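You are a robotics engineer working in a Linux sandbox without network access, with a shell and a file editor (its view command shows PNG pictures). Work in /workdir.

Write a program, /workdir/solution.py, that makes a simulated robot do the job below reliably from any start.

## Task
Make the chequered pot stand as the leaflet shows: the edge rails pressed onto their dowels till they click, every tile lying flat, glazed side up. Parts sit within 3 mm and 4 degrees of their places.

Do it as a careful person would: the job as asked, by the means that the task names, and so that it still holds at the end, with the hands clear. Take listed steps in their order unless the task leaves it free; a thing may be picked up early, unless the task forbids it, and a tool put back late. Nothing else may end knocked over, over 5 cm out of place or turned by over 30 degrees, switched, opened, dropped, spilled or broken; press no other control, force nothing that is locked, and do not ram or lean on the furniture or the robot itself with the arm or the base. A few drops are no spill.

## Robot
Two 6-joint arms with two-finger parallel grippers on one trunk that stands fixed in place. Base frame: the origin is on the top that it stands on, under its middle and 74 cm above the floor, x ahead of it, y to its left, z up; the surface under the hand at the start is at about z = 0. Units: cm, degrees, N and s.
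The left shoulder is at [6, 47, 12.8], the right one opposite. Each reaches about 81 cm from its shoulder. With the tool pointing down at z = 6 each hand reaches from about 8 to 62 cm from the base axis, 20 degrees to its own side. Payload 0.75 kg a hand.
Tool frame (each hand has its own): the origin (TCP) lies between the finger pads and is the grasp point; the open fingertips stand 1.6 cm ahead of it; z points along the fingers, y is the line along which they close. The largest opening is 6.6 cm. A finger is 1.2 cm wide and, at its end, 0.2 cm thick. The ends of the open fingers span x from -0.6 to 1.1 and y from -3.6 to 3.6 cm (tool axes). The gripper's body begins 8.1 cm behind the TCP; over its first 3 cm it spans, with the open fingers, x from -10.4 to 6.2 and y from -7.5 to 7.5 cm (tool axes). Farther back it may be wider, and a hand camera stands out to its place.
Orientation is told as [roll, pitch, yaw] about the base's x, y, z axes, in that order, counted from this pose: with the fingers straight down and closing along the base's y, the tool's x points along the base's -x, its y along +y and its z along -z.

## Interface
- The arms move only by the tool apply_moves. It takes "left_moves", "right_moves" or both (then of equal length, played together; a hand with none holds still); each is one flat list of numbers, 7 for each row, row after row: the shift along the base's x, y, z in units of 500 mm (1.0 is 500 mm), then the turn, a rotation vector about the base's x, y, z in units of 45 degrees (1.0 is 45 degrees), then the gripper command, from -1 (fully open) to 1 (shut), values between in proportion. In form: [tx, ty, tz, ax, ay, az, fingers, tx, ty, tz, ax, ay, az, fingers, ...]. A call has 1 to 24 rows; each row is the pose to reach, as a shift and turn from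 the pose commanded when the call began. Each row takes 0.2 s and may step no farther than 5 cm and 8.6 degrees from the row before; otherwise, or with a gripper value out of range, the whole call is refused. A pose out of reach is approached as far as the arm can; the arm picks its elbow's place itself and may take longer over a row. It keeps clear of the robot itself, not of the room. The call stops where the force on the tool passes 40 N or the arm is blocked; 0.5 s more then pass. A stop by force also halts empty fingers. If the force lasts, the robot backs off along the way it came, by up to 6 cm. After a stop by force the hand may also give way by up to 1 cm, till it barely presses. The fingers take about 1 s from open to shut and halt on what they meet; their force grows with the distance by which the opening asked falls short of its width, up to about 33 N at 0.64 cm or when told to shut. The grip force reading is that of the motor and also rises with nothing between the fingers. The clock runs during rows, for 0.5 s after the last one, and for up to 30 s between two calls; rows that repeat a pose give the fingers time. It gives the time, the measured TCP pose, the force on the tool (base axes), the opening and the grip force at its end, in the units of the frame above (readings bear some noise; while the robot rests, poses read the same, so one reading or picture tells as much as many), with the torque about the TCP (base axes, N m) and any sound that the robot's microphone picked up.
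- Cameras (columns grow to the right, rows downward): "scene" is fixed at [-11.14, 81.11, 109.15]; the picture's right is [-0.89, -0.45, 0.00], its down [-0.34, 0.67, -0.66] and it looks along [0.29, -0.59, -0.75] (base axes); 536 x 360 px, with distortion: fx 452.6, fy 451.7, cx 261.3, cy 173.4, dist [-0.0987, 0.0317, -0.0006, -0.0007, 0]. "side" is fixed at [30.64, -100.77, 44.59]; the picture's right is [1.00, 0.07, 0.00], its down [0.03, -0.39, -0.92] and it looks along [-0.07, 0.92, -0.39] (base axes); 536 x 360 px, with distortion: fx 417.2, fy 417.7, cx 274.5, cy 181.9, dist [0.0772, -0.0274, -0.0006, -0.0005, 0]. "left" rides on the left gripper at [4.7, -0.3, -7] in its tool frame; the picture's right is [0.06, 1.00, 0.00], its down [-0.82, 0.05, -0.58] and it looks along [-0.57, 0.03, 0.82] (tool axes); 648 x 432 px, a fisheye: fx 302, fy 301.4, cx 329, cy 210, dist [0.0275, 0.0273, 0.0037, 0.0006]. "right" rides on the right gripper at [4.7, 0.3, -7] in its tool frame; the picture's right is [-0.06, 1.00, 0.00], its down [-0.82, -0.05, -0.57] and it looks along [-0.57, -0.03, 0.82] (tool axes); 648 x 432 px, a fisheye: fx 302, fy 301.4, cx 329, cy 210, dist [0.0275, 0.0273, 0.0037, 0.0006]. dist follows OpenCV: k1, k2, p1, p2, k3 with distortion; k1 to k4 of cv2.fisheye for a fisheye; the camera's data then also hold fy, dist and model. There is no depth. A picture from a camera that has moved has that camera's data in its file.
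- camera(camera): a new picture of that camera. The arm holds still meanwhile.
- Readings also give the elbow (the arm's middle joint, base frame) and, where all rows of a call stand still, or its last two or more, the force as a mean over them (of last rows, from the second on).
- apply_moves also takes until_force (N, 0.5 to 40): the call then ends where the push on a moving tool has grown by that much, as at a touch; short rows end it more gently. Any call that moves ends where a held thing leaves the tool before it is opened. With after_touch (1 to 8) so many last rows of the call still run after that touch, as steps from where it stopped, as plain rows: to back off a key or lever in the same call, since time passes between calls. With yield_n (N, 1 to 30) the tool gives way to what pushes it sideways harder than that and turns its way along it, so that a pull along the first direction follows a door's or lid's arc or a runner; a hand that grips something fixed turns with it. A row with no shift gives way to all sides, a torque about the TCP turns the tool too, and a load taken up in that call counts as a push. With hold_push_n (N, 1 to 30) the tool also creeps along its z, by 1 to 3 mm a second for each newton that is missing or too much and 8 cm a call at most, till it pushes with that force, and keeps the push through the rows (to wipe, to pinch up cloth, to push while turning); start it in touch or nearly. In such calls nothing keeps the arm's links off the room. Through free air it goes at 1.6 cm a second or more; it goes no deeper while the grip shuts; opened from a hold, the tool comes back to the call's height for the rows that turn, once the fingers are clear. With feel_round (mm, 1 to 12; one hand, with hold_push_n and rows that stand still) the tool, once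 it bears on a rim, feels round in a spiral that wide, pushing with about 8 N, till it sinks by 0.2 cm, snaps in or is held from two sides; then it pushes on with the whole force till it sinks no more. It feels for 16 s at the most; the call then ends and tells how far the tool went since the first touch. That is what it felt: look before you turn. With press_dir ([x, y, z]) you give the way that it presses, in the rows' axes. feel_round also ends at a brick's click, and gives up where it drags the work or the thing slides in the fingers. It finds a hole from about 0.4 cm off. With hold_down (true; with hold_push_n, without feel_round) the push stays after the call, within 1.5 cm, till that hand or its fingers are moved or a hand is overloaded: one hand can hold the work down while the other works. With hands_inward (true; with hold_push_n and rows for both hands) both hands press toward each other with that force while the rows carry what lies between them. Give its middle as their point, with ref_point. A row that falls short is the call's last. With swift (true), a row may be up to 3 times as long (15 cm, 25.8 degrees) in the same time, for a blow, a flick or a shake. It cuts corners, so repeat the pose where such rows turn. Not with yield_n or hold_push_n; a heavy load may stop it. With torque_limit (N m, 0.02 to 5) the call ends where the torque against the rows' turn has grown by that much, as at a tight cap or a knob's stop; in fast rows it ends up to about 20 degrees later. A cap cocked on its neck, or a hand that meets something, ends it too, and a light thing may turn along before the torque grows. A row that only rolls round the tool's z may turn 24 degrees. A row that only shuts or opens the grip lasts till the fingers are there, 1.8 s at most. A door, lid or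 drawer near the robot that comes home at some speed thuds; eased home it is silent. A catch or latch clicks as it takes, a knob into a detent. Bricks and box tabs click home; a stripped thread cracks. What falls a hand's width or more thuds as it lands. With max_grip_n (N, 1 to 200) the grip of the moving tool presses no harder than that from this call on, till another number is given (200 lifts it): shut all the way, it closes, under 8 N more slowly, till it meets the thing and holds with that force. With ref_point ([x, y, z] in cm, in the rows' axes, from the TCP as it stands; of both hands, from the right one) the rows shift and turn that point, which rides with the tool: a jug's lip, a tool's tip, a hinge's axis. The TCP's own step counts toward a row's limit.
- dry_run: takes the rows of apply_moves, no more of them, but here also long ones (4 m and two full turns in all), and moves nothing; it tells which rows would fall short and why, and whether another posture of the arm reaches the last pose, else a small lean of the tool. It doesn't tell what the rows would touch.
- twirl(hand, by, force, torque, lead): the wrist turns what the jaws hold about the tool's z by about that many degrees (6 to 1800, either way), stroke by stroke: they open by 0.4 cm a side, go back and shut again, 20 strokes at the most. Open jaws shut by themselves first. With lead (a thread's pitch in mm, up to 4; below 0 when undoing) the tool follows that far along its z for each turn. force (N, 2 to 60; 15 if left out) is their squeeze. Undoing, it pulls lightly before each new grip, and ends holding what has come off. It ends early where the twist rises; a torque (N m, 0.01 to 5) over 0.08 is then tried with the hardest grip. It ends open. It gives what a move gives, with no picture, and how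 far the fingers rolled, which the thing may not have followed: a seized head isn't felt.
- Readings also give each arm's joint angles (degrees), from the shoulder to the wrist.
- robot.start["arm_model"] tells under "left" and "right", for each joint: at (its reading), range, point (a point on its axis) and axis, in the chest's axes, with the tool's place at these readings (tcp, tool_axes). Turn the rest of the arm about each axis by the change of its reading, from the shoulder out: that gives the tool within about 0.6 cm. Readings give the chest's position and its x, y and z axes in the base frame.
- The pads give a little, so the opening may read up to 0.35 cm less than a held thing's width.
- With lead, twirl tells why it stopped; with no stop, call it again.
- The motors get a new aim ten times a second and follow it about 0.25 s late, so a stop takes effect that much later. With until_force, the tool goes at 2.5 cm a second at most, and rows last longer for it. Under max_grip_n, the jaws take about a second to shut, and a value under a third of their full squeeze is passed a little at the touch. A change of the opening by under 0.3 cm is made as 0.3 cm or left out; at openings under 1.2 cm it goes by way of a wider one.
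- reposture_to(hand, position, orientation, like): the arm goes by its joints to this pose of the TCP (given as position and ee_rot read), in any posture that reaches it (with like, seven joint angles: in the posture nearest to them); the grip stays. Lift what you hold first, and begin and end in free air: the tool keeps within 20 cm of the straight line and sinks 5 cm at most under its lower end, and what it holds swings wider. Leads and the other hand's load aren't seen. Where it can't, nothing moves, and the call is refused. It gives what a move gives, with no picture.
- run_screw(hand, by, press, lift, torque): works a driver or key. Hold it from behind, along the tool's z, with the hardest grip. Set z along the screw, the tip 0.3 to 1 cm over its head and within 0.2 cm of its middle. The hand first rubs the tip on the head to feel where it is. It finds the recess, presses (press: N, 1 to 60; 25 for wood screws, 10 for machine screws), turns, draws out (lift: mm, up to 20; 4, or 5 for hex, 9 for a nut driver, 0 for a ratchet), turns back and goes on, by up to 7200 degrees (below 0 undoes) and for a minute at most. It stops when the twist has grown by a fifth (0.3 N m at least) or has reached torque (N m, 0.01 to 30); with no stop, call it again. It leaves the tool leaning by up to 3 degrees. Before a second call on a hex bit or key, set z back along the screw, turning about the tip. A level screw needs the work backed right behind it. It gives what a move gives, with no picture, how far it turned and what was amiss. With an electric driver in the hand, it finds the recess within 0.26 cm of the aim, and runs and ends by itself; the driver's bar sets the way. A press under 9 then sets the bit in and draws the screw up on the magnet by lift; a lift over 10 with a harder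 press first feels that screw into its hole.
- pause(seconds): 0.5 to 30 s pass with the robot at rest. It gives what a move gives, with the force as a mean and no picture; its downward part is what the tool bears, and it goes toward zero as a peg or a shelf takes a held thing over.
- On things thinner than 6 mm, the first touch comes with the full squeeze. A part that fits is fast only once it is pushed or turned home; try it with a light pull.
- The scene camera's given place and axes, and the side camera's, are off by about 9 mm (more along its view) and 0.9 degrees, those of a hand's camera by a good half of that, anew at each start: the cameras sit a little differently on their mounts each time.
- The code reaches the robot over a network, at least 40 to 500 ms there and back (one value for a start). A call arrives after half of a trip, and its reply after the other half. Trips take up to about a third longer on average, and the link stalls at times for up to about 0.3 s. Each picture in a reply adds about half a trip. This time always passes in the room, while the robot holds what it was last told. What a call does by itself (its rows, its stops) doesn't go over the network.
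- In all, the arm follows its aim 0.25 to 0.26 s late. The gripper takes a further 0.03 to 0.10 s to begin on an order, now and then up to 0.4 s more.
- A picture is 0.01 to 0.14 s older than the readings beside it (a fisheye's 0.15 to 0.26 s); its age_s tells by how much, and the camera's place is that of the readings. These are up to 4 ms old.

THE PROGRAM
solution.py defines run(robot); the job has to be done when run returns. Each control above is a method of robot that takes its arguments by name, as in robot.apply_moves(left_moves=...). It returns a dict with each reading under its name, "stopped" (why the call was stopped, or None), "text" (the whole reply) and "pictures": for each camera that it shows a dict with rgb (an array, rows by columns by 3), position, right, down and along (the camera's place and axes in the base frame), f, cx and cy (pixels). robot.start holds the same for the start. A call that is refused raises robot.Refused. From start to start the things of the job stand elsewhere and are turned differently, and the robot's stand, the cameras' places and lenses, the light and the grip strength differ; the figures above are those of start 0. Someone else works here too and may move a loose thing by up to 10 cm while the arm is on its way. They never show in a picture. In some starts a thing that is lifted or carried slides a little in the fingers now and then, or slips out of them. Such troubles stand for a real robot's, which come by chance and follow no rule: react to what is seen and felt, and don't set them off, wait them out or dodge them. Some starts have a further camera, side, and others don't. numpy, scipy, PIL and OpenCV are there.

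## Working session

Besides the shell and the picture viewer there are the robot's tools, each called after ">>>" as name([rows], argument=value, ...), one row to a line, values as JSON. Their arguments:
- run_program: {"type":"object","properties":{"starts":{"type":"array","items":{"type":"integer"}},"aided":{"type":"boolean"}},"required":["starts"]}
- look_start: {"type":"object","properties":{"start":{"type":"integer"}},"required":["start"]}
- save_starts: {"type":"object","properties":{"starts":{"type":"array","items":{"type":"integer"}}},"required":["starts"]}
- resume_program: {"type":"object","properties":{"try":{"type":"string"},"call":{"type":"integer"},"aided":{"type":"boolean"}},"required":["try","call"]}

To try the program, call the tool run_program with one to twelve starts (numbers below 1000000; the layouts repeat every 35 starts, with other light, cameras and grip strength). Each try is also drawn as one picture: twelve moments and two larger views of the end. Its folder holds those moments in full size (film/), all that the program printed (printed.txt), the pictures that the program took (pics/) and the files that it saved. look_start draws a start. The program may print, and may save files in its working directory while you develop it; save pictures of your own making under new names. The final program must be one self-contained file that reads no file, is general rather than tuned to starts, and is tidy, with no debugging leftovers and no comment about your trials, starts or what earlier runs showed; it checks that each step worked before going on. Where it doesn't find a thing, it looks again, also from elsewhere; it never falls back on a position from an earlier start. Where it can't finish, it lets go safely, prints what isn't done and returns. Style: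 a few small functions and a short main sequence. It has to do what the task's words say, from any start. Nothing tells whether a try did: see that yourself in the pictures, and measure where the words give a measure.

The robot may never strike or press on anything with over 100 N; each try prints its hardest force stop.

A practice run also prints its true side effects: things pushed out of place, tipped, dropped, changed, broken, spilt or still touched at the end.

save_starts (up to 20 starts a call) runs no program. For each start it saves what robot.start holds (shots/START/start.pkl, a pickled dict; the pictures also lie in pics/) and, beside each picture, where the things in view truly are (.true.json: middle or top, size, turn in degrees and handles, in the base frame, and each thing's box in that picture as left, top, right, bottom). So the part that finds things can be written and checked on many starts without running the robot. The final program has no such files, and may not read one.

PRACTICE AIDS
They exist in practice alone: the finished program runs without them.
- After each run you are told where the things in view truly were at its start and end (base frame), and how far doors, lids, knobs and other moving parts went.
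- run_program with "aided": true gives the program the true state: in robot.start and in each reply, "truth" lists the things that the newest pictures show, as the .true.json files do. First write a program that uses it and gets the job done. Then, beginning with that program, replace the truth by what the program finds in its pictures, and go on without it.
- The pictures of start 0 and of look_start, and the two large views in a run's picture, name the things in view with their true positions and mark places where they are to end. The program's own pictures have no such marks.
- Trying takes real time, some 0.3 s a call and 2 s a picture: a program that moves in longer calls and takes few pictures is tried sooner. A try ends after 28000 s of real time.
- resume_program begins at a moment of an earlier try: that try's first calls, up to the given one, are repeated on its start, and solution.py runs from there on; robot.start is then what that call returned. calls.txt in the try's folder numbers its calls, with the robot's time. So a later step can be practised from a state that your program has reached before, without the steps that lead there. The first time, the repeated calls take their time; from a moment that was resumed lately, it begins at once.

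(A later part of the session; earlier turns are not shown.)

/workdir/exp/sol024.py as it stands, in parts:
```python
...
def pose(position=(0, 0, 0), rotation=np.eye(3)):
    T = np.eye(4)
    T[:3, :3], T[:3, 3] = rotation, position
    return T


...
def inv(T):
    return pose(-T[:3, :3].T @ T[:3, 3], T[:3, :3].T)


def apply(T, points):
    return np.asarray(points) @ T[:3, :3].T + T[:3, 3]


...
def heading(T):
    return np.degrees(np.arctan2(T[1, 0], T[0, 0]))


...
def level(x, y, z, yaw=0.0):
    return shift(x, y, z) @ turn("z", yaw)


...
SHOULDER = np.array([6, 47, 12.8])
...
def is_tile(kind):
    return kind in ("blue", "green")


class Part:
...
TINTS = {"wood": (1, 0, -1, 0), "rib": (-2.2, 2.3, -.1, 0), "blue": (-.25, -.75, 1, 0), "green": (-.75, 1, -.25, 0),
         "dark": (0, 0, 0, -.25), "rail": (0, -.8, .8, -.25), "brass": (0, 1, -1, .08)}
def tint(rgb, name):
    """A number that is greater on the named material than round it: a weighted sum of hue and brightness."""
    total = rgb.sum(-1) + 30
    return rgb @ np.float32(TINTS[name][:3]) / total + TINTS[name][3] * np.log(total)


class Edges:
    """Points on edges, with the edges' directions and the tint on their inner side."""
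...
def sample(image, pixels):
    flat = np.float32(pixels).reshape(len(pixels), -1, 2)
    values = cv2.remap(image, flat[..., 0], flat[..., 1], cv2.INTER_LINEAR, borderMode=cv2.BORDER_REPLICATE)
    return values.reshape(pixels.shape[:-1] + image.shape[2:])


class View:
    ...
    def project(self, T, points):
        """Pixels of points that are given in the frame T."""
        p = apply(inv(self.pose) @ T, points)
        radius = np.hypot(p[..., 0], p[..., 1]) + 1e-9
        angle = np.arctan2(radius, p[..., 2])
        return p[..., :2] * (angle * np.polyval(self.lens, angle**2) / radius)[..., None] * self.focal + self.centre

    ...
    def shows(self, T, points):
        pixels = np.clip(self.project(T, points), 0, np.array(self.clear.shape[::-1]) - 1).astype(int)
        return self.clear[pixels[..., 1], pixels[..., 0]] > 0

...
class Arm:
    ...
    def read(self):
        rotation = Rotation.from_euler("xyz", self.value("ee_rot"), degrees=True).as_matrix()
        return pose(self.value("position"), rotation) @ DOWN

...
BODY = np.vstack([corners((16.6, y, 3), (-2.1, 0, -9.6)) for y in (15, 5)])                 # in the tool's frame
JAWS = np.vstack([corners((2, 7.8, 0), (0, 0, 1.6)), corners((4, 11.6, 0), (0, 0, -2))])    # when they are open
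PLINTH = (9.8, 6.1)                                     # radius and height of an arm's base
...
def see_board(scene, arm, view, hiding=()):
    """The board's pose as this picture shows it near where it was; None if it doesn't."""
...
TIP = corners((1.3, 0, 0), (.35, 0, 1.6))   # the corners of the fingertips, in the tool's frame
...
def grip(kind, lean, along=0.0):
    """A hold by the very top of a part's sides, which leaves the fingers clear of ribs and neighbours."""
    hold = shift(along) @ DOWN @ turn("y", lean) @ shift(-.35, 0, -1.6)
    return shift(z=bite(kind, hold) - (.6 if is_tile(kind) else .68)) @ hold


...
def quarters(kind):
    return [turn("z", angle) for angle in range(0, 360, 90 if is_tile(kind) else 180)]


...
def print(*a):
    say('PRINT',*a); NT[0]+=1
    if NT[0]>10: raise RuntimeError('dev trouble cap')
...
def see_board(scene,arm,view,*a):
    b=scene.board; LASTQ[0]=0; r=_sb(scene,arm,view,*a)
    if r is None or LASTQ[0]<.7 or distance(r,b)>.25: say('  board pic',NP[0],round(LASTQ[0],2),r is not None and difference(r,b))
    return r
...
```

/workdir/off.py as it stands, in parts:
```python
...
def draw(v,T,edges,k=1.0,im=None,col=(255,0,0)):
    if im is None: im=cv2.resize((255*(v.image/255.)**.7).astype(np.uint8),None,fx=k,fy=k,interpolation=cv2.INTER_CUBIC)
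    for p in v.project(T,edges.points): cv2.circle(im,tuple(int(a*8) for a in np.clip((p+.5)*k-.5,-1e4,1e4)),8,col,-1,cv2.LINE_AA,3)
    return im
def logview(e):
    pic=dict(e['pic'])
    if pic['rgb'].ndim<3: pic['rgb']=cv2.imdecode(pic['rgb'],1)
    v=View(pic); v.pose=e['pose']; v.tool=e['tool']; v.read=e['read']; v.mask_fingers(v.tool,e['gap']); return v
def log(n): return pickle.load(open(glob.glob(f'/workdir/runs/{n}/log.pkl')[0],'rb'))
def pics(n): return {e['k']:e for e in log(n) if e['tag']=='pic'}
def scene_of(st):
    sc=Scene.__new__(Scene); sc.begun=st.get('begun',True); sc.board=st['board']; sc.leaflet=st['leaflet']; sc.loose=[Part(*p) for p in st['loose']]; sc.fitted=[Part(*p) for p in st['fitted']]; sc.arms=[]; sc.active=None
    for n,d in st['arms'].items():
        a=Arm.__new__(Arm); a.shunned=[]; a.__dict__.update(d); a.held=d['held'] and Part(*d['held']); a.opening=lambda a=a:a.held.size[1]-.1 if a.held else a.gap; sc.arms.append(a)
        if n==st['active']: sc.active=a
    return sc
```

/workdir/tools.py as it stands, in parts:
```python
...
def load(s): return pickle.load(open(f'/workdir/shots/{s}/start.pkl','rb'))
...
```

View /workdir/v/a.png

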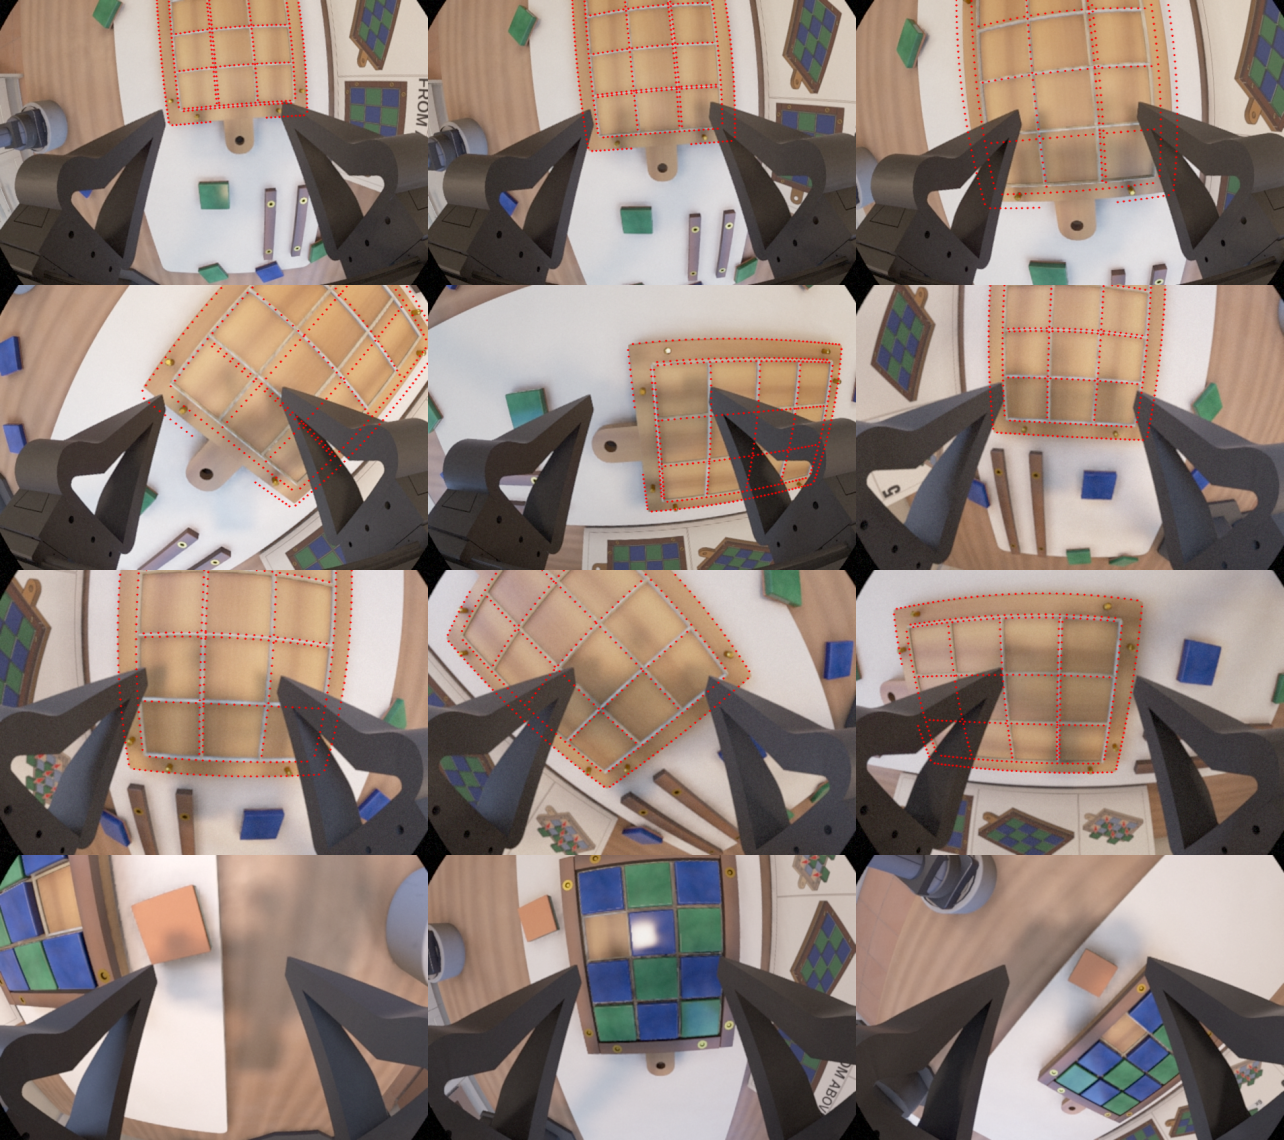

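```bash
cd /workdir; cat > /tmp/a.py <<'E'
exec(open('/workdir/off.py').read())
def show(run,a,b):
    print('==',run)
    for e in log(run):
        if e['tag']=='play' and a<=e['call']<=b:
            n=e['n']; r=e['reply']; print(e['call'],n,e['where'][-28:],e['rows'],e['tool'][:3,3],'q',np.round(r[n+'_joint angles']),'F',r[n+'_force'],r.get('heard') or '')
show('024_start9',0,10)
show('024_start14',388,398)
show('024_start14',570,578)
show('024_start15',572,578)
E
python3 /tmp/a.py; grep '^\[' runs/024_start14/out.txt | awk '{split($1,a,"["); if (a[2]>=370 && a[2]<=402 || a[2]>=545 && a[2]<=610) print}' | cut -c1-170
```

```text
== 024_start9
1 right calibrate>park 10 [ 27.   -41.95  22.02] q [ 13. -27.   0. 117.   0.  90.  13.] F [6.2, 1.7, 4.3] 
2 left calibrate>park 19 [41.62 10.52 25.68] q [ 46.  50.   0.   3.   1. 126.  46.] F [5.4, -6.2, 6.7] 
3 left recover 3 [41.31 10.85 27.45] q [ 45.  47.   0.   5.   1. 125.  46.] F [-2.4, 2.4, -7.6] 
4 left recover 2 [41.08 11.1  28.53] q [ 45.  45.   0.   6.   1. 125.  46.] F [-3.4, 5.4, -8.7] 
5 right calibrate>park 2 [ 26.98 -42.03  22.  ] q [ 13. -27.   0. 117.   0.  90.  13.] F [-0.2, 0.9, 2.1] 
6 left calibrate>park 16 [41.02 11.15 28.62] q [ 46.  46.   0.   5.   1. 126.  46.] F [-2.4, 2.9, -3.6] 
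7 left recover 3 [40.63 11.52 30.51] q [ 45.  43.   0.   5.   1. 125.  46.] F [3.0, -3.4, -1.0] 
8 left recover 2 [40.55 11.68 31.11] q [ 45.  41.   0.   9.   1. 123.  46.] F [-1.0, -0.5, -5.9] 
9 left recover 3 [39.74 12.56 33.96] q [ 45.  37.   0.  11.   1. 123.  46.] F [0.3, -0.1, -3.7] 
10 right calibrate>park 2 [ 27.11 -41.94  21.82] q [ 13. -27.   0. 118.   0.  89.  13.] F [3.2, 0.0, 4.3] 
== 024_start14
388 right line_up 12 [31.94 -2.76  6.61] q [56. 39.  0. 62. 10. 83. 55.] F [-4.4, -7.8, 0.6] 
390 right line_up>settle 10 [31.99 -2.76  5.81] q [56. 40.  0. 63. 10. 81. 54.] F [0.5, 1.3, 2.7] 
391 right line_up>settle 12 [32.   -2.77  5.59] q [56. 40.  0. 64. 10. 81. 54.] F [2.5, 3.0, 4.1] 
392 right sink>sink 2 [31.85 -2.81  5.2 ] q [56. 40.  0. 64. 10. 81. 54.] F [0.1, -1.2, 4.5] 
393 right release 2 [31.83 -2.87  5.21] q [56. 40.  0. 64. 10. 81. 54.] F [-1.8, -3.8, -3.3] 
394 right release 1 [31.8  -2.81  5.27] q [56. 40.  0. 64. 10. 81. 54.] F [5.9, 6.9, 0.2] 
395 right release 3 [31.85 -2.59  7.2 ] q [56. 38.  0. 64. 10. 81. 54.] F [6.8, 9.5, -2.6] pop
396 right back_off 3 [31.63 -2.71  9.51] q [56. 38.  0. 60. 10. 87. 55.] F [-0.6, -1.8, -4.3] 
398 right pick_up 21 [ 32.16 -18.31   9.35] q [ 54.  21.   0.  90. -12.  86. -30.] F [6.3, 8.1, -0.9] 
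== 024_start14
570 left press 2 [32.07 16.38  5.52] q [  58.   10.    0.  114.  -22.   46. -106.] F [-4.2, 7.7, 15.9] 
571 left press 2 [32.08 16.37  5.51] q [  58.   10.    0.  114.  -22.   46. -106.] F [-8.0, 9.3, 20.7] 
572 left press 2 [32.05 16.38  5.51] q [  58.   10.    0.  114.  -22.   46. -106.] F [-10.2, 10.6, 27.3] 
573 left press 2 [32.05 16.37  5.49] q [  58.   10.    0.  114.  -22.   46. -106.] F [-11.3, 13.6, 29.8] 
574 left press 2 [32.15 16.38  5.59] q [  58.   10.    0.  114.  -23.   46. -106.] F [-1.9, 0.8, 0.7] 
575 left recover 3 [32.28 16.04  7.99] q [  58.    7.    0.  114.  -22.   46. -106.] F [2.8, -5.5, -3.9] 
577 left recover>locate_board 48 [36.46  4.59 18.02] q [ 49.  24.   0.  67.  15.  76. 140.] F [10.9, -12.0, 3.3] 
== 024_start15
573 left check_next>look_at 7 [ 36.63 -12.54   7.88] q [ 58.  62.   0.  19.  18.  76. 150.] F [-8.9, 12.8, -1.1] 
575 left check_next>look_at 7 [ 36.73 -12.63   8.15] q [ 58.  62.   0.  19.  18.  76. 150.] F [-7.1, 11.5, -0.5] 
576 left recover 4 [ 36.91 -12.75   9.71] q [ 58.  64.   0.  12.  18.  79. 151.] F [2.1, -2.9, -2.9] 
577 left recover 3 [ 36.92 -12.7   12.22] q [ 58.  61.   0.  14.  18.  79. 151.] F [-0.4, -0.7, -4.5] 
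578 left recover>locate_board 10 [36.62 -4.26 15.77] q [ 54.  39.   0.  47.  16.  77. 144.] F [11.3, -16.8, 3.1] 
[384 731.7]   held pic 92 tilt was 17 [ 0.01 -0.02  0.18 -0.41 -0.72 -0.1 ] bite 0.78 4.69
[391 749.3]   lined [ 0.06  0.01 -0.05  0.05 -0.11 -0.07]
[392 750.3]   sink True steps 1 depth 0.14 [-0.06  0.02 -0.09] [ 0.1 -1.2  4.5]
[395 754.0]    !! pop 
[397 755.2]   inspect pic 95 [ 0.01  0.04 -0.    0.08 -0.07  0.8 ] truth green [31.6, -2.7, 3.4] yaw 90.0 tilt 0
[397 755.2] JOB right green [ 32.2  -19.56   1.81] tilt 4 -> [ 5.2 -7.8] lean 20 x 0.9
[550 1017.3]   pressed 0 3 [-13.0, 14.4, 33.7]
[562 1034.0]   pressed 0.6 3 [-12.2, 11.1, 31.5]
[574 1050.7]    !! None stopped in row 2 (left hand): the force on the tool passed its limit at 40 N (the readings are from after the stop); the commanded pose is now the
[574 1050.7] PRINT Setback: stopped in row 2 (left hand): the force on the tool passed its limit at 40 N (the readings are from after the stop); the commanded pose is now
[580 1066.5]  look_round left [32. 16. 45.] {'blue': 0, 'green': 0, 'long': 0, 'short': 0}
[591 1085.0]   pressed 0 3 [-4.0, 6.2, 32.7]
[604 1102.9]   pressed 0.6 3 [-0.5, 2.7, 33.2]
```

View /workdir/shots/9/pics/000_scene.png

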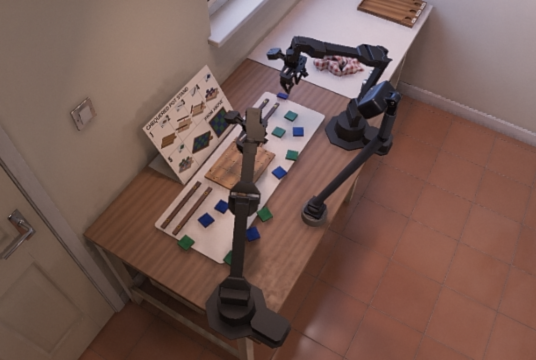

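```bash
cd /workdir && grep '^\[' runs/024_start14/out.txt | tail -12 | cut -c1-120; grep -E 'JOB.*(long|short)|snap' runs/024_start14/out.txt | cut -c1-100; cat > /tmp/a.py <<'E'
exec(open('/workdir/off.py').read())
for d in sorted(glob.glob('shots/*/start.pkl'),key=lambda s:int(s.split('/')[1])):
    S=pickle.load(open(d,'rb')); print(d.split('/')[1],[ (int(S[n+'_joint angles'][3]),int(S[n+'_joint angles'][5]),int(S[n+'_position'][2])) for n in('left','right')],end='; ')
print()
P=pics('024_start14'); ims=[]
for k in (93,94,95):
    e=P[k]; v=logview(e); print(k,e['where'],[(t['centre'],t['tilt']) for t in e['truth'] if 'rail' in t['name']]); ims.append(draw(v,np.eye(4),Edges()))
cv2.imwrite('v/a.png',np.hstack(ims[1:])[...,::-1])
for k,e in P.items():
    if k in (96,100,120,130,135,140) or k>142: print(k,e['call'],[(t['centre'],t['tilt']) for t in e['truth'] if 'rail' in t['name']])
E
python3 /tmp/a.py
```

```text
[550 1017.3]   pressed 0 3 [-13.0, 14.4, 33.7]
[562 1034.0]   pressed 0.6 3 [-12.2, 11.1, 31.5]
[574 1050.7]    !! None stopped in row 2 (left hand): the force on the tool passed its limit at 40 N (the readings are f
[574 1050.7] PRINT Setback: stopped in row 2 (left hand): the force on the tool passed its limit at 40 N (the readings a
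[580 1066.5]  look_round left [32. 16. 45.] {'blue': 0, 'green': 0, 'long': 0, 'short': 0}
[591 1085.0]   pressed 0 3 [-4.0, 6.2, 32.7]
[604 1102.9]   pressed 0.6 3 [-0.5, 2.7, 33.2]
[617 1121.3]   pressed -0.6 3 [-6.1, 9.3, 32.5]
[626 1139.8]    !! snap 
[627 1141.5]   pressed 0 4 [0.8, -9.9, 19.2]
[630 1151.4] PRINT All rails have clicked and all tiles lie flat.
[630 1151.4] END cpu 27
[42 91.0] JOB left long [46.75 32.75  1.7 ] tilt 0 -> [-8.9  0. ] lean 10 x 3.6
[79 164.3]    !! snap 
[80 165.9] JOB left long [41.24 32.76  1.79] tilt 1 -> [8.9 0. ] lean 20 x 3.9
[114 224.0]    !! snap 
[115 225.6] JOB right short [ 46.6  -27.08   1.74] tilt 1 -> [  0.  -11.5] lean 10 x 0.6
[162 300.0]    !! snap 
[163 301.5] JOB right short [ 41.06 -27.04   1.8 ] tilt 1 -> None lean 20 x 0.9
[178 331.9] JOB left short [31.83  7.    3.85] tilt 0 -> [ 0.  11.5] lean 20 x 0.9
[208 388.3]    !! snap 
[626 1139.8]    !! snap 
0 [(40, 106, 22), (79, 105, 31)]; 1 [(37, 107, 22), (75, 103, 29)]; 2 [(28, 112, 22), (94, 90, 22)]; 3 [(78, 104, 30), (82, 105, 30)]; 4 [(42, 105, 22), (73, 103, 29)]; 5 [(95, 89, 22), (94, 90, 22)]; 6 [(83, 99, 27), (79, 101, 28)]; 7 [(55, 106, 27), (68, 102, 27)]; 8 [(79, 103, 29), (92, 104, 30)]; 9 [(10, 120, 22), (89, 105, 31)]; 10 [(13, 119, 22), (90, 97, 27)]; 11 [(88, 95, 25), (90, 96, 26)]; 12 [(58, 99, 22), (72, 104, 29)]; 13 [(53, 101, 22), (83, 92, 22)]; 14 [(70, 95, 22), (70, 100, 26)]; 15 [(29, 111, 22), (81, 100, 27)]; 16 [(89, 95, 25), (84, 96, 25)]; 17 [(34, 109, 22), (86, 91, 22)]; 18 [(38, 110, 25), (88, 90, 22)]; 19 [(40, 106, 22), (72, 102, 28)]; 20 [(54, 101, 22), (87, 95, 25)]; 21 [(58, 99, 22), (84, 91, 22)]; 22 [(64, 97, 22), (81, 92, 22)]; 23 [(25, 113, 22), (88, 101, 29)]; 24 [(40, 106, 22), (75, 108, 32)]; 25 [(49, 109, 28), (62, 104, 27)];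 26 [(86, 98, 27), (94, 98, 27)]; 27 [(42, 105, 22), (70, 102, 27)]; 28 [(79, 103, 29), (84, 103, 30)]; 29 [(78, 104, 30), (81, 104, 30)]; 30 [(27, 112, 22), (79, 108, 32)]; 31 [(51, 102, 22), (79, 92, 22)]; 32 [(99, 85, 20), (74, 111, 34)]; 33 [(69, 95, 22), (80, 98, 26)]; 34 [(69, 95, 22), (55, 103, 24)]; 35 [(45, 104, 22), (80, 96, 25)]; 36 [(42, 105, 22), (85, 98, 27)]; 37 [(23, 114, 22), (90, 97, 27)]; 70 [(43, 111, 27), (85, 97, 26)]; 71 [(51, 102, 22), (86, 91, 22)]; 
93 line_up [([45.7, 5.1, 3.4], 0), ([27.9, 5.1, 3.4], 0), ([36.8, 16.6, 3.4], 0), ([36.8, -6.4, 3.4], 0)]
94 line_up [([45.7, 5.1, 3.4], 0), ([27.9, 5.1, 3.4], 0), ([36.8, 16.6, 3.4], 0), ([36.8, -6.4, 3.4], 0)]
95 back_off [([45.7, 5.1, 3.4], 0), ([27.9, 5.1, 3.4], 0), ([36.8, 16.6, 3.4], 0), ([36.8, -6.4, 3.5], 0)]
96 399 [([45.7, 5.1, 3.4], 0), ([27.9, 5.1, 3.4], 0), ([36.8, 16.6, 3.4], 0), ([36.8, -6.4, 3.5], 0)]
100 410 [([45.7, 5.1, 3.4], 0), ([27.9, 5.1, 3.4], 0), ([36.8, 16.6, 3.4], 0), ([36.8, -6.4, 3.5], 0)]
120 493 [([45.6, 5.1, 3.4], 0), ([27.8, 5.1, 3.4], 0), ([36.7, 16.6, 3.4], 0), ([36.7, -6.4, 3.5], 0)]
130 523 [([45.6, 5.1, 3.4], 0), ([27.8, 5.1, 3.4], 0), ([36.7, 16.6, 3.4], 0), ([36.7, -6.4, 3.5], 0)]
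135 533 [([45.6, 5.1, 3.4], 0), ([27.8, 5.1, 3.4], 0), ([36.7, 16.6, 3.4], 0), ([36.7, -6.4, 3.5], 0)]
140 564 [([45.6, 5.1, 3.4], 0), ([27.8, 5.1, 3.4], 0), ([36.7, 16.6, 3.4], 0), ([36.8, -6.4, 3.5], 0)]
143 593 [([45.6, 5.1, 3.4], 0), ([27.8, 5.1, 3.4], 0), ([36.7, 16.6, 3.4], 0), ([36.8, -6.4, 3.5], 0)]
144 606 [([45.6, 5.1, 3.4], 0), ([27.8, 5.1, 3.4], 0), ([36.7, 16.6, 3.4], 0), ([36.8, -6.4, 3.5], 0)]
145 619 [([45.6, 5.1, 3.4], 0), ([27.8, 5.0, 3.4], 0), ([36.7, 16.6, 3.4], 0), ([36.8, -6.5, 3.5], 0)]
```

View /workdir/v/a.png

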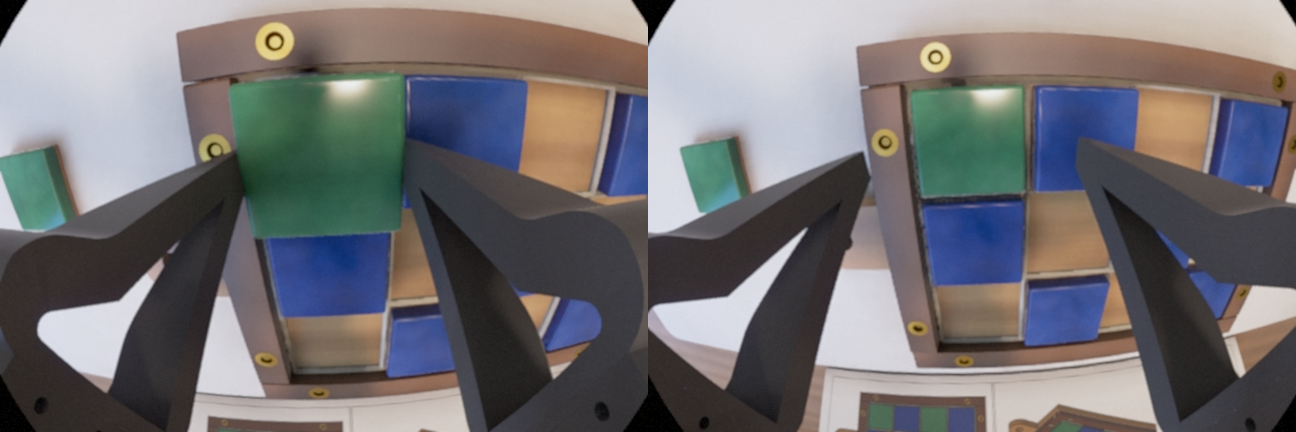

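```bash
cd /workdir && cat > /tmp/b.py <<'E'
exec(open('/workdir/off.py').read())
rows=[]
for f in sorted(glob.glob('runs/02[3-9]_start*/log.pkl')):
    L=log(f.split('/')[1]); last=None
    for i,e in enumerate(L):
        if e['tag']=='pic': last=e
        if e['tag']=='play' and e['where']=='release' and e['rows']==1 and last and last['held'] and is_tile(last['held'][0]) and 'line_up' in last['where']:
            sc=scene_of(last['scene']); v=logview(last); sc.active.held=Part(*last['held']); b=see_board(sc,sc.active,v)
            if b is None: continue
            tip=apply(inv(b)@e['tool'],TIP)[:,2].min(); tile=(inv(b)@e['tool']@last['held'][1])
            y=e['tool'][:3,1]; n=e['n']; F=lambda k:np.array(L[k]['reply'][n+'_force'])@y
            yb=inv(b)[:3,:3]@y; rail=(abs(yb[0])>.7 and abs(tile[0,3])>3) or (abs(yb[1])>.7 and abs(tile[1,3])>6)
            rows.append((tip,tile[2,3]-.6,rail,last['held'][0]=='green',F(i)-F(i-1),(L[i]['tool']-L[i-1]['tool'])[:3,3]@y,e['reply'][n+'_opening'],e['reply'][n+'_gripper_force'],e['call'],int(f.split('start')[1].split('/')[0])))
R=np.array(rows); print(len(R)); print('tip',np.percentile(R[:,0],[0,5,25,50,75,95,100]),'bottom',np.percentile(R[:,1],[0,5,25,50,75,95,100]))
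for rail in (0,1):
  for g in (0,1):
    r=R[(R[:,2]==rail)&(R[:,3]==g)]; print(rail,g,len(r),'dF',np.percentile(abs(r[:,4]),[50,90,100]),'dy',np.percentile(abs(r[:,5]),[50,90,100]),'open',np.percentile(r[:,6],[0,10,50,100]),'gf',np.percentile(r[:,7],[50,90,100]))
print(R[np.argsort(-R[:,7])[:12]])
E
python3 /tmp/b.py
```

```text
191
tip [0.51 0.67 0.77 0.84 0.96 1.12 1.37] bottom [-0.03  0.11  0.21  0.29  0.39  0.6   0.9 ]
0 0 43 dF [ 4.5  10.17 15.88] dy [0.03 0.06 0.1 ] open [4.9  4.98 5.   5.02] gf [0.1 0.3 0.6]
0 1 41 dF [ 3.71 12.07 15.51] dy [0.06 0.15 0.27] open [4.83 4.9  4.94 5.19] gf [0.1 0.1 0.4]
1 0 53 dF [ 2.8   7.59 11.8 ] dy [0.06 0.15 0.21] open [4.92 4.94 4.97 5.02] gf [0.4  1.16 1.6 ]
1 1 54 dF [ 3.15  7.98 13.28] dy [0.06 0.12 0.16] open [4.83 4.87 4.99 5.18] gf [0.1 0.2 0.8]
[[  0.78   0.31   1.     0.     4.37  -0.04   5.01   1.6  279.     6.  ]
 [  0.88   0.31   1.     0.    -3.69   0.11   4.99   1.4  300.    24.  ]
 [  0.75   0.26   1.     0.    -5.19  -0.05   4.99   1.3  435.    28.  ]
 [  0.99   0.47   1.     0.     3.     0.01   5.02   1.2  321.     5.  ]
 [  0.98   0.38   1.     0.     0.7   -0.1    5.     1.2  290.    10.  ]
 [  0.77   0.26   1.     0.     2.88  -0.06   5.02   1.2  296.     9.  ]
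 [  0.86   0.22   1.     0.     3.02  -0.08   4.98   1.   282.    16.  ]
 [  0.74   0.22   1.     0.    -7.22   0.02   5.     0.9  292.    11.  ]
 [  0.78   0.19   1.     0.    -0.84   0.06   5.     0.8  287.    14.  ]
 [  0.91   0.23   1.     1.     4.83  -0.     4.99   0.8  406.     9.  ]
 [  0.81   0.24   1.     0.    -7.27  -0.13   4.99   0.7  247.     5.  ]
 [  0.67  -0.03   1.     0.    -2.04  -0.04   4.99   0.7  358.    17.  ]]
```

```bash
cd /workdir && cat > /tmp/a.py <<'E'
exec(open('/workdir/off.py').read())
st=[e for e in log('024_start7') if e['tag']=='step'][12]['scene']; sc=scene_of(st)
p=[p for p in sc.loose if p.kind=='blue' and p.pose[1,3]<-38][0]; arm=sc.arms[0]; arm.held=None
print(p.pose)
def terms(tool):
    body, jaws = apply(tool, BODY), apply(tool, JAWS)
    x, y, z = np.vstack([body, jaws]).T
    out = np.hypot(x - SHOULDER[0], abs(y) - SHOULDER[1])
    plinth = np.linalg.norm(np.maximum(np.c_[out, z] - PLINTH, 0), axis=1) - 1.5
    return np.array([body[:,2].min()-3,plinth[:16].min(),plinth[16:].min(),out.min()-5])
for lean in (0,5,10,15,20,28,35):
    for Q in quarters('blue'):
        T=p.pose@Q@grip('blue',lean); t=terms(T)
        if t.min()>-1: print(lean,round(heading(p.pose@Q)),t,T[:3,2])
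E
python3 /tmp/a.py; grep '^\[' runs/024_start19/out.txt | grep -B3 -A4 PRINT | cut -c1-130 | head -20;  grep '^\[' runs/024_start10/out.txt | grep -B2 -A4 missed | cut -c1-130; grep '^\[' runs/024_start15/out.txt | grep -B4 -A8 "isn't where" | cut -c1-130;  grep '^\[' runs/024_start17/out.txt | grep -B2 -A4 "isn't where" | cut -c1-130; grep '^\[' runs/024_start13/out.txt | grep -B4 -A5 "sit well" | cut -c1-130
```

```text
[[  0.96   0.28   0.01  20.16]
 [ -0.26   0.89  -0.37 -40.53]
 [ -0.11   0.35   0.93   1.36]
 [  0.     0.     0.     1.  ]]
0 -15 [ 3.59  0.78 -0.31  1.91] [-0.01  0.37 -0.93]
5 -15 [ 2.65  1.18 -0.01  2.83] [-0.09  0.39 -0.92]
10 -15 [1.66 1.5  0.31 3.79] [-0.17  0.41 -0.9 ]
15 -15 [0.62 1.75 0.63 4.77] [-0.25  0.42 -0.87]
20 -15 [-0.45  2.04  0.96  5.76] [-0.33  0.43 -0.84]
20 73 [ 7.34  4.01 -0.8   1.81] [-0.1   0.04 -0.99]
28 73 [ 6.05  4.97 -0.4   2.73] [-0.14 -0.1  -0.99]
35 73 [ 4.61  5.7  -0.03  3.68] [-0.16 -0.21 -0.96]
[276 501.4]   sink True steps 1 depth 0.33 [-0.1   0.08 -0.38] [ 1.7 -4.2  4.8]
[281 506.5]   inspect pic 55 [ 0.08  0.   -0.01  0.09 -0.03 -0.  ] truth blue  [31.8, 12.9, 3.4] yaw -90.0 tilt 0
[281 506.5] JOB left blue [18.53  3.76  1.19] tilt 3 -> [5.2 7.8] lean 10 x 0.6
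[283 512.4] PRINT Setback: the blue tile isn't where it was.
[288 522.6]  look_round left [19.  4. 45.] {'blue': 5, 'green': 6, 'long': 0, 'short': 0}
[288 522.6] JOB left blue [36.76 33.91  1.41] tilt 4 -> [5.2 7.8] lean 10 x 0.6
[297 539.0]   held pic 61 tilt was 1 [ 0.1   0.    0.04  0.26 -0.69  0.19] bite 0.65 4.7
[303 552.1]   lined [-0.03  0.01  0.05 -0.03 -0.07  0.11]
--
[347 628.7]   sink True steps 2 depth 0.12 [-0.12 -0.01 -0.22] [-2.   3.9  3.1]
[352 633.8]   inspect pic 76 [-0.07  0.07 -0.01 -0.19 -0.03  0.26] truth blue  [42.1, 2.6, 3.4] yaw -90.0 tilt 0
[352 633.8] JOB right blue [ 51.86 -29.38   0.92] tilt 17 -> [ 0.  -7.8] lean 0 x 0.3
[355 643.1] PRINT Setback: the blue tile lies awkwardly.
[358 648.5]  look_round right [ 53. -30.  45.] {'blue': 2, 'green': 6, 'long': 0, 'short': 0}
[358 648.5] JOB right blue [ 10.84 -13.14   0.52] tilt 11 -> [ 0.  -7.8] lean 10 x 0.6
[367 665.5]   held pic 81 tilt was 1 [ 0.06 -0.01  0.07 -0.19  0.44 -0.16] bite 0.66 4.69
[373 679.8]   lined [ 0.   -0.06 -0.03  0.1  -0.1  -0.  ]
--
[560 1013.0]   inspect pic 137 [-0.03 -0.05 -0.   -0.04  0.01  0.26] truth blue  [37.0, -2.9, 3.4] yaw 180.0 tilt 0
[562 1015.6]   inspect pic 138 [-0.06 -0.01  0.   -0.08 -0.04  1.01] truth green [31.8, -2.8, 3.4] yaw -180.0 tilt 0
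[366 672.7]   inspect pic 89 [-0.02  0.02 -0.   -0.03 -0.06  0.11] truth green [31.5, -2.2, 3.4] yaw 0.0 tilt 0
[366 672.7] JOB left green [16.71 11.74  1.27] tilt 12 -> [0.  7.8] lean 20 x 0.9
[379 707.6] PRINT Setback: the fingers missed the green tile.
[384 716.8]  look_round left [15. 11. 45.] {'blue': 0, 'green': 5, 'long': 0, 'short': 0}
[384 716.8] JOB left green [16.61 11.67  0.64] tilt 6 -> [0.  7.8] lean 20 x 0.9
[393 732.2]   held pic 96 tilt was 4 [ 0.07  0.   -0.06 -0.06  3.58  0.05] bite 0.51 4.69
[395 737.3]   board pic 97 0.89 [ 0.26  0.05  0.12 -0.09  0.05  0.28]
[104 211.8]    !! None stopped in row 5 (left hand): the held thing left the tool; the commanded pose is now the measured one
[104 211.8] PRINT Setback: stopped in row 5 (left hand): the held thing left the tool; the commanded pose is now the measured one.
[110 225.2]  look_round left [41. 19. 45.] {'blue': 6, 'green': 6, 'long': 1, 'short': 2}
[110 225.2] JOB left long [40.94 22.78  1.73] tilt 0 -> [8.9 0. ] lean 20 x 5.9
[112 229.8] PRINT Setback: the long rail isn't where it was.
[115 234.6]  look_round left [40. 29. 45.] {'blue': 6, 'green': 6, 'long': 1, 'short': 2}
[115 234.6] JOB left long [47.04 22.52  1.5 ] tilt 1 -> [8.9 0. ] lean 20 x 5.9
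[125 253.8]   held pic 34 tilt was 1 [ 0.19  0.01  0.12 -0.26  0.56 -0.09] bite 0.74 1.68
[136 285.0]   lined [ 0.02 -0.03 -0.07  0.22  0.   -0.03]
[139 288.6]   sink True steps 3 depth 0.7 [-0.13  0.06 -0.92] [-11.7  10.9   2.1]
[146 295.5]   inspect pic 37 [-0.01  0.13  0.19 -0.01 -0.3  -0.55] truth long  [45.9, -5.2, 3.5] yaw -90.0 tilt 0
[158 319.2]    !! snap 
[160 322.2]   pressed 0 2 [12.7, -9.8, -1.9]
[42 91.1] survey {'blue': 6, 'green': 6, 'long': 2, 'short': 2}
[42 91.1] JOB left long [41.29 27.71  1.66] tilt 0 -> [8.9 0. ] lean 20 x 3.9
[48 107.8] PRINT Setback: the long rail isn't where it was.
[51 112.7]  look_round left [41. 32. 45.] {'blue': 6, 'green': 6, 'long': 2, 'short': 2}
[51 112.7] JOB left long [38.29 28.16  1.68] tilt 1 -> [8.9 0. ] lean 20 x 3.9
[60 128.2]   held pic 25 tilt was 1 [-0.09 -0.    0.15  0.   -0.14  0.19] bite 0.84 1.69
[71 157.7]   lined [-0.06  0.08 -0.25  0.19  0.13  0.11]
[498 980.0]   lined [ 0.01  0.01  0.07  0.14 -0.18 -0.03]
[499 981.2]   sink True steps 1 depth 0.28 [-0.05 -0.12 -0.33] [ -4.5 -12.2   0.7]
[504 986.3]   inspect pic 122 [-0.05  0.03  0.01  0.07 -0.02 -0.85] truth green [36.7, 2.5, 3.4] yaw -90.0 tilt 0
[504 986.3] JOB right green [ 32.28 -19.38   1.89] tilt 1 -> [ 5.2 -7.8] lean 20 x 0.9
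[519 1017.5] PRINT Setback: the green tile doesn't sit well in the fingers.
[520 1019.3]    !! None stopped in row 1 (right hand): the held thing left the tool; the commanded pose is now the measured one
[520 1019.3] PRINT Setback: stopped in row 1 (right hand): the held thing left the tool; the commanded pose is now the measured on
[524 1030.3]  look_round right [ 31. -20.  45.] {'blue': 0, 'green': 1, 'long': 0, 'short': 0}
[524 1030.3] JOB right green [ 31.75 -20.35   1.77] tilt 0 -> [ 5.2 -7.8] lean 20 x 0.9
[534 1049.5]   held pic 131 tilt was 1 [ 0.04 -0.01  0.13 -0.24 -0.33  0.11] bite 0.73 4.68
```

```bash
cd /workdir && cat > /tmp/a.py <<'E'
exec(open('/workdir/off.py').read())
P=pics('024_start16'); ims=[]
G=np.array([(x,y,.6) for x in(-1.5,0,1.5) for y in (-1.5,0,1.5)])
def col(v,T,pts):
    pts=pts[v.shows(T,pts)]
    if len(pts)<3: return None
    c=np.median(sample(v.image,v.project(T,pts)[None])[0],0); return c
T=level(22.4,1.1,1.8,-79)
for k,e in P.items():
    if k<128 or k>140: continue
    v=logview(e); c=col(v,T,G)
    if c is None: continue
    sc=scene_of(e['scene']); w=col(v,sc.board@level(-5.2,2.6,-.6),G); m=col(v,level(22.4,9,.6),G); tb=col(v,level(14,1,-.6),G)
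    f=lambda c: None if c is None else (c.astype(int),round(float((c[0]-c[1])/(c.sum()+30)),3),round(float((c[1]-c[2])/(c.sum()+30)),3))
    print(k,e['n'],'clay',f(c),'board',f(w),'mat',f(m),'table',f(tb))
    if len(ims)<4:
        K=4; im=draw(v,T,Edges(),K); im=cv2.copyMakeBorder(im,300,300,300,300,0); c=(v.project(T,np.zeros(3))*K).astype(int)+300; ims.append(im[c[1]-250:c[1]+250,c[0]-250:c[0]+250])
cv2.imwrite('v/a.png',np.vstack([np.hstack(ims[:2]),np.hstack(ims[2:])])[...,::-1])
for f in sorted(glob.glob('runs/02[34]_start*/log.pkl')):
    P=pics(f.split('/')[1]); out=[]
    for k in (2,6):
        e=P[k]; v=logview(e); b=e['scene']['board']; 
        if b is None: continue
        r=[]
        for T in (b@level(0,2.6,-.6),b@level(-13.5,0,-2.2),b@level(-23,0,-3.4)):
            c=col(v,T,G); r+= [np.nan]*2 if c is None else [(c[0]-c[1])/(c.sum()+30),(c[1]-c[2])/(c.sum()+30)]
        out.append(np.round(np.array(r)*1000))
    print(f[5:16],*out)
E
python3 /tmp/a.py
```

```text
130 left clay (array([153,  95,  71]), 0.165, 0.07) board (array([100,  73,  54]), 0.105, 0.073) mat (array([154, 148, 154]), 0.012, -0.013) table (array([137, 102,  83]), 0.1, 0.052)
131 left clay (array([152,  93,  70]), 0.171, 0.064) board None mat (array([148, 144, 152]), 0.007, -0.016) table None
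132 left clay (array([172, 106,  81]), 0.169, 0.065) board (array([107,  82,  62]), 0.09, 0.07) mat (array([164, 159, 168]), 0.009, -0.017) table (array([157, 118,  97]), 0.097, 0.053)
133 right clay (array([219, 133,  95]), 0.18, 0.079) board (array([180, 127,  89]), 0.124, 0.09) mat (array([245, 227, 221]), 0.025, 0.009) table (array([129, 103,  88]), 0.074, 0.043)
134 right clay (array([183, 111,  77]), 0.178, 0.086) board (array([168, 123,  89]), 0.11, 0.081) mat (array([201, 187, 181]), 0.024, 0.009) table (array([149, 110,  88]), 0.102, 0.058)
135 right clay (array([147,  93,  71]), 0.157, 0.066) board (array([170, 122,  89]), 0.116, 0.079) mat (array([190, 179, 180]), 0.02, -0.002) table (array([116,  92,  79]), 0.077, 0.039)
136 right clay (array([188, 116,  81]), 0.172, 0.084) board (array([145, 105,  77]), 0.109, 0.081) mat (array([206, 190, 184]), 0.026, 0.009) table (array([151, 110,  89]), 0.105, 0.057)
023_start24 [ 104.   98. -190.  132.  100.   62.] [  91.   84. -177.  119.   93.   59.]
023_start28 [ 72. 100.   4.  -4.  91.   6.] [50. 75. 10. -3. 78. 51.]
023_start5/ [112. 102.  22.   9. 110.  70.] [ 96.  89.  21.  12. 102.  66.]
023_start6/ [ 70. 100.   4.   0.  80.  56.] [84. 90.  9.  1. 88. 55.]
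023_start7/ [127. 104.  24.   5.  nan  nan]
023_start8/ [87. 93. 12.  5. 92. 56.] [79. 91.  8. 10. 99. 59.]
024_start10 [ 104.  116.   12.   15. -171.  140.] [73. 87.  8.  3. 95. 65.]
024_start11 [ 97. 105.  18.  10.  98.  40.] [100.  90.  22.  16. 102.  70.]
024_start12 [109. 111.  22.  12. 116.  73.] [  96.   84.   19.    8. -160.  123.]
024_start13 [122. 115.  26.  16. 116.  75.] [105. 100.  18.   8. 107.  68.]
024_start14 [95. 98. 10.  1. 99. 62.] [96. 89.  8.  8. 99. 63.]
024_start15 [91. 83.  3. -5. 80. 50.] [114.  89.  24.   9. 108.  61.]
024_start16 [100.  81.  20.   7. 103.  57.] [65. 67. 17.  1. 96. 51.]
024_start17 [ 86. 103.  -0.   4.  87.  58.] [ 84.  94.   7.   2. 103.  63.]
024_start19 [118. 116.  nan  nan  nan  nan]
024_start33 [121. 115.  16.  12. 101.  66.] [ 90.  84.  16.   8. 107.  63.]
024_start7/ [127. 105.  23.   5.  nan  nan]
024_start9/ [120.  92.  26.  11. 108.  62.] [ 94.  71.  22.   8. 104.  57.]
```

View /workdir/v/a.png

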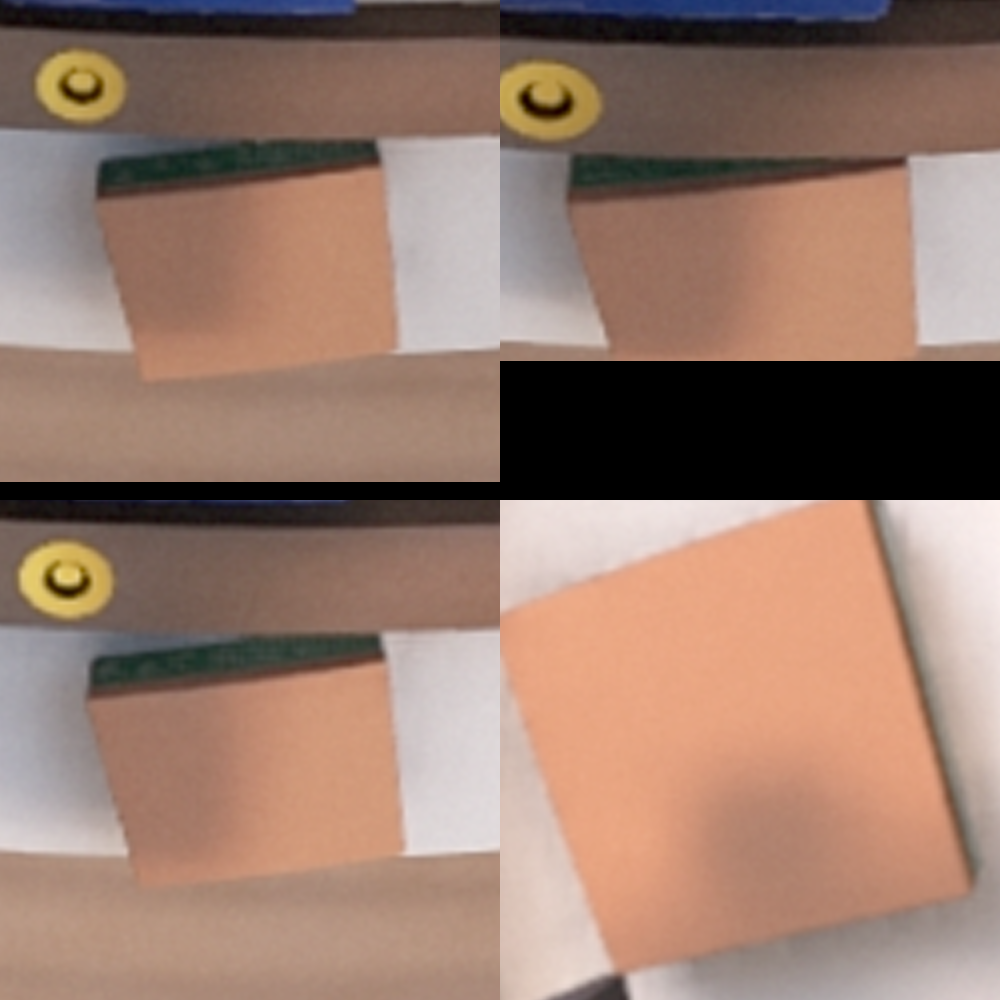

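```bash
cd /workdir && cat > /tmp/a.py <<'E'
exec(open('/workdir/off.py').read())
TINTS['clay']=(1.5,-2.25,.75,0)
G=np.array([(x,y,.6) for x in(-1.7,-.6,.6,1.7) for y in (-1.7,-.6,.6,1.7)])
from multiprocessing import Pool
def job(f):
    out=[]
    for k,e in pics(f.split('/')[1]).items():
        if k<12 or not e['truth'] or e['held'] or k%2: continue
        v=logview(e)
        for t in e['truth']:
            if 'tile' in t['name'] and t['tilt']<40 and np.linalg.norm(v.pose[:3,3]-t['centre'])<30:
                T=level(*t['centre'],t['yaw']); p=G[v.shows(T,G)]
                if len(p)>12:
                    c=tint(sample(v.image,v.project(T,p)[None])[0],t['name'].split()[0]); out.append((t['name'][0]=='b',np.median(c),np.percentile(c,75),k,int(f.split('start')[1].split('/')[0])))
    return out
R=np.array(sum(Pool(4).map(job,sorted(glob.glob('runs/02[34]_start*/log.pkl'))),[]))
np.set_printoptions(precision=3)
for b in (1,0):
    r=R[R[:,0]==b]; print(b,len(r),np.percentile(r[:,1],[0,.2,1,5,50]),np.percentile(r[:,2],[0,.2,1,5,50])); print(r[np.argsort(r[:,1])[:5]])
E
nproc; python3 /tmp/a.py
```

```text
2
1 877 [-0.025 -0.025 -0.022  0.168  0.305] [0.129 0.154 0.188 0.245 0.321]
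[[  1.     -0.025   0.305  18.     33.   ]
 [  1.     -0.025   0.298  36.     33.   ]
 [  1.     -0.025   0.305 144.     33.   ]
 [  1.     -0.025   0.295 216.     33.   ]
 [  1.     -0.025   0.304  72.     33.   ]]
0 728 [-0.065 -0.064 -0.063  0.106  0.181] [-0.061 -0.06  -0.059  0.138  0.189]
[[  0.     -0.065  -0.059  66.     33.   ]
 [  0.     -0.065  -0.058 120.     33.   ]
 [  0.     -0.063  -0.06  192.     33.   ]
 [  0.     -0.063  -0.06   12.     33.   ]
 [  0.     -0.063  -0.058  30.     33.   ]]
```

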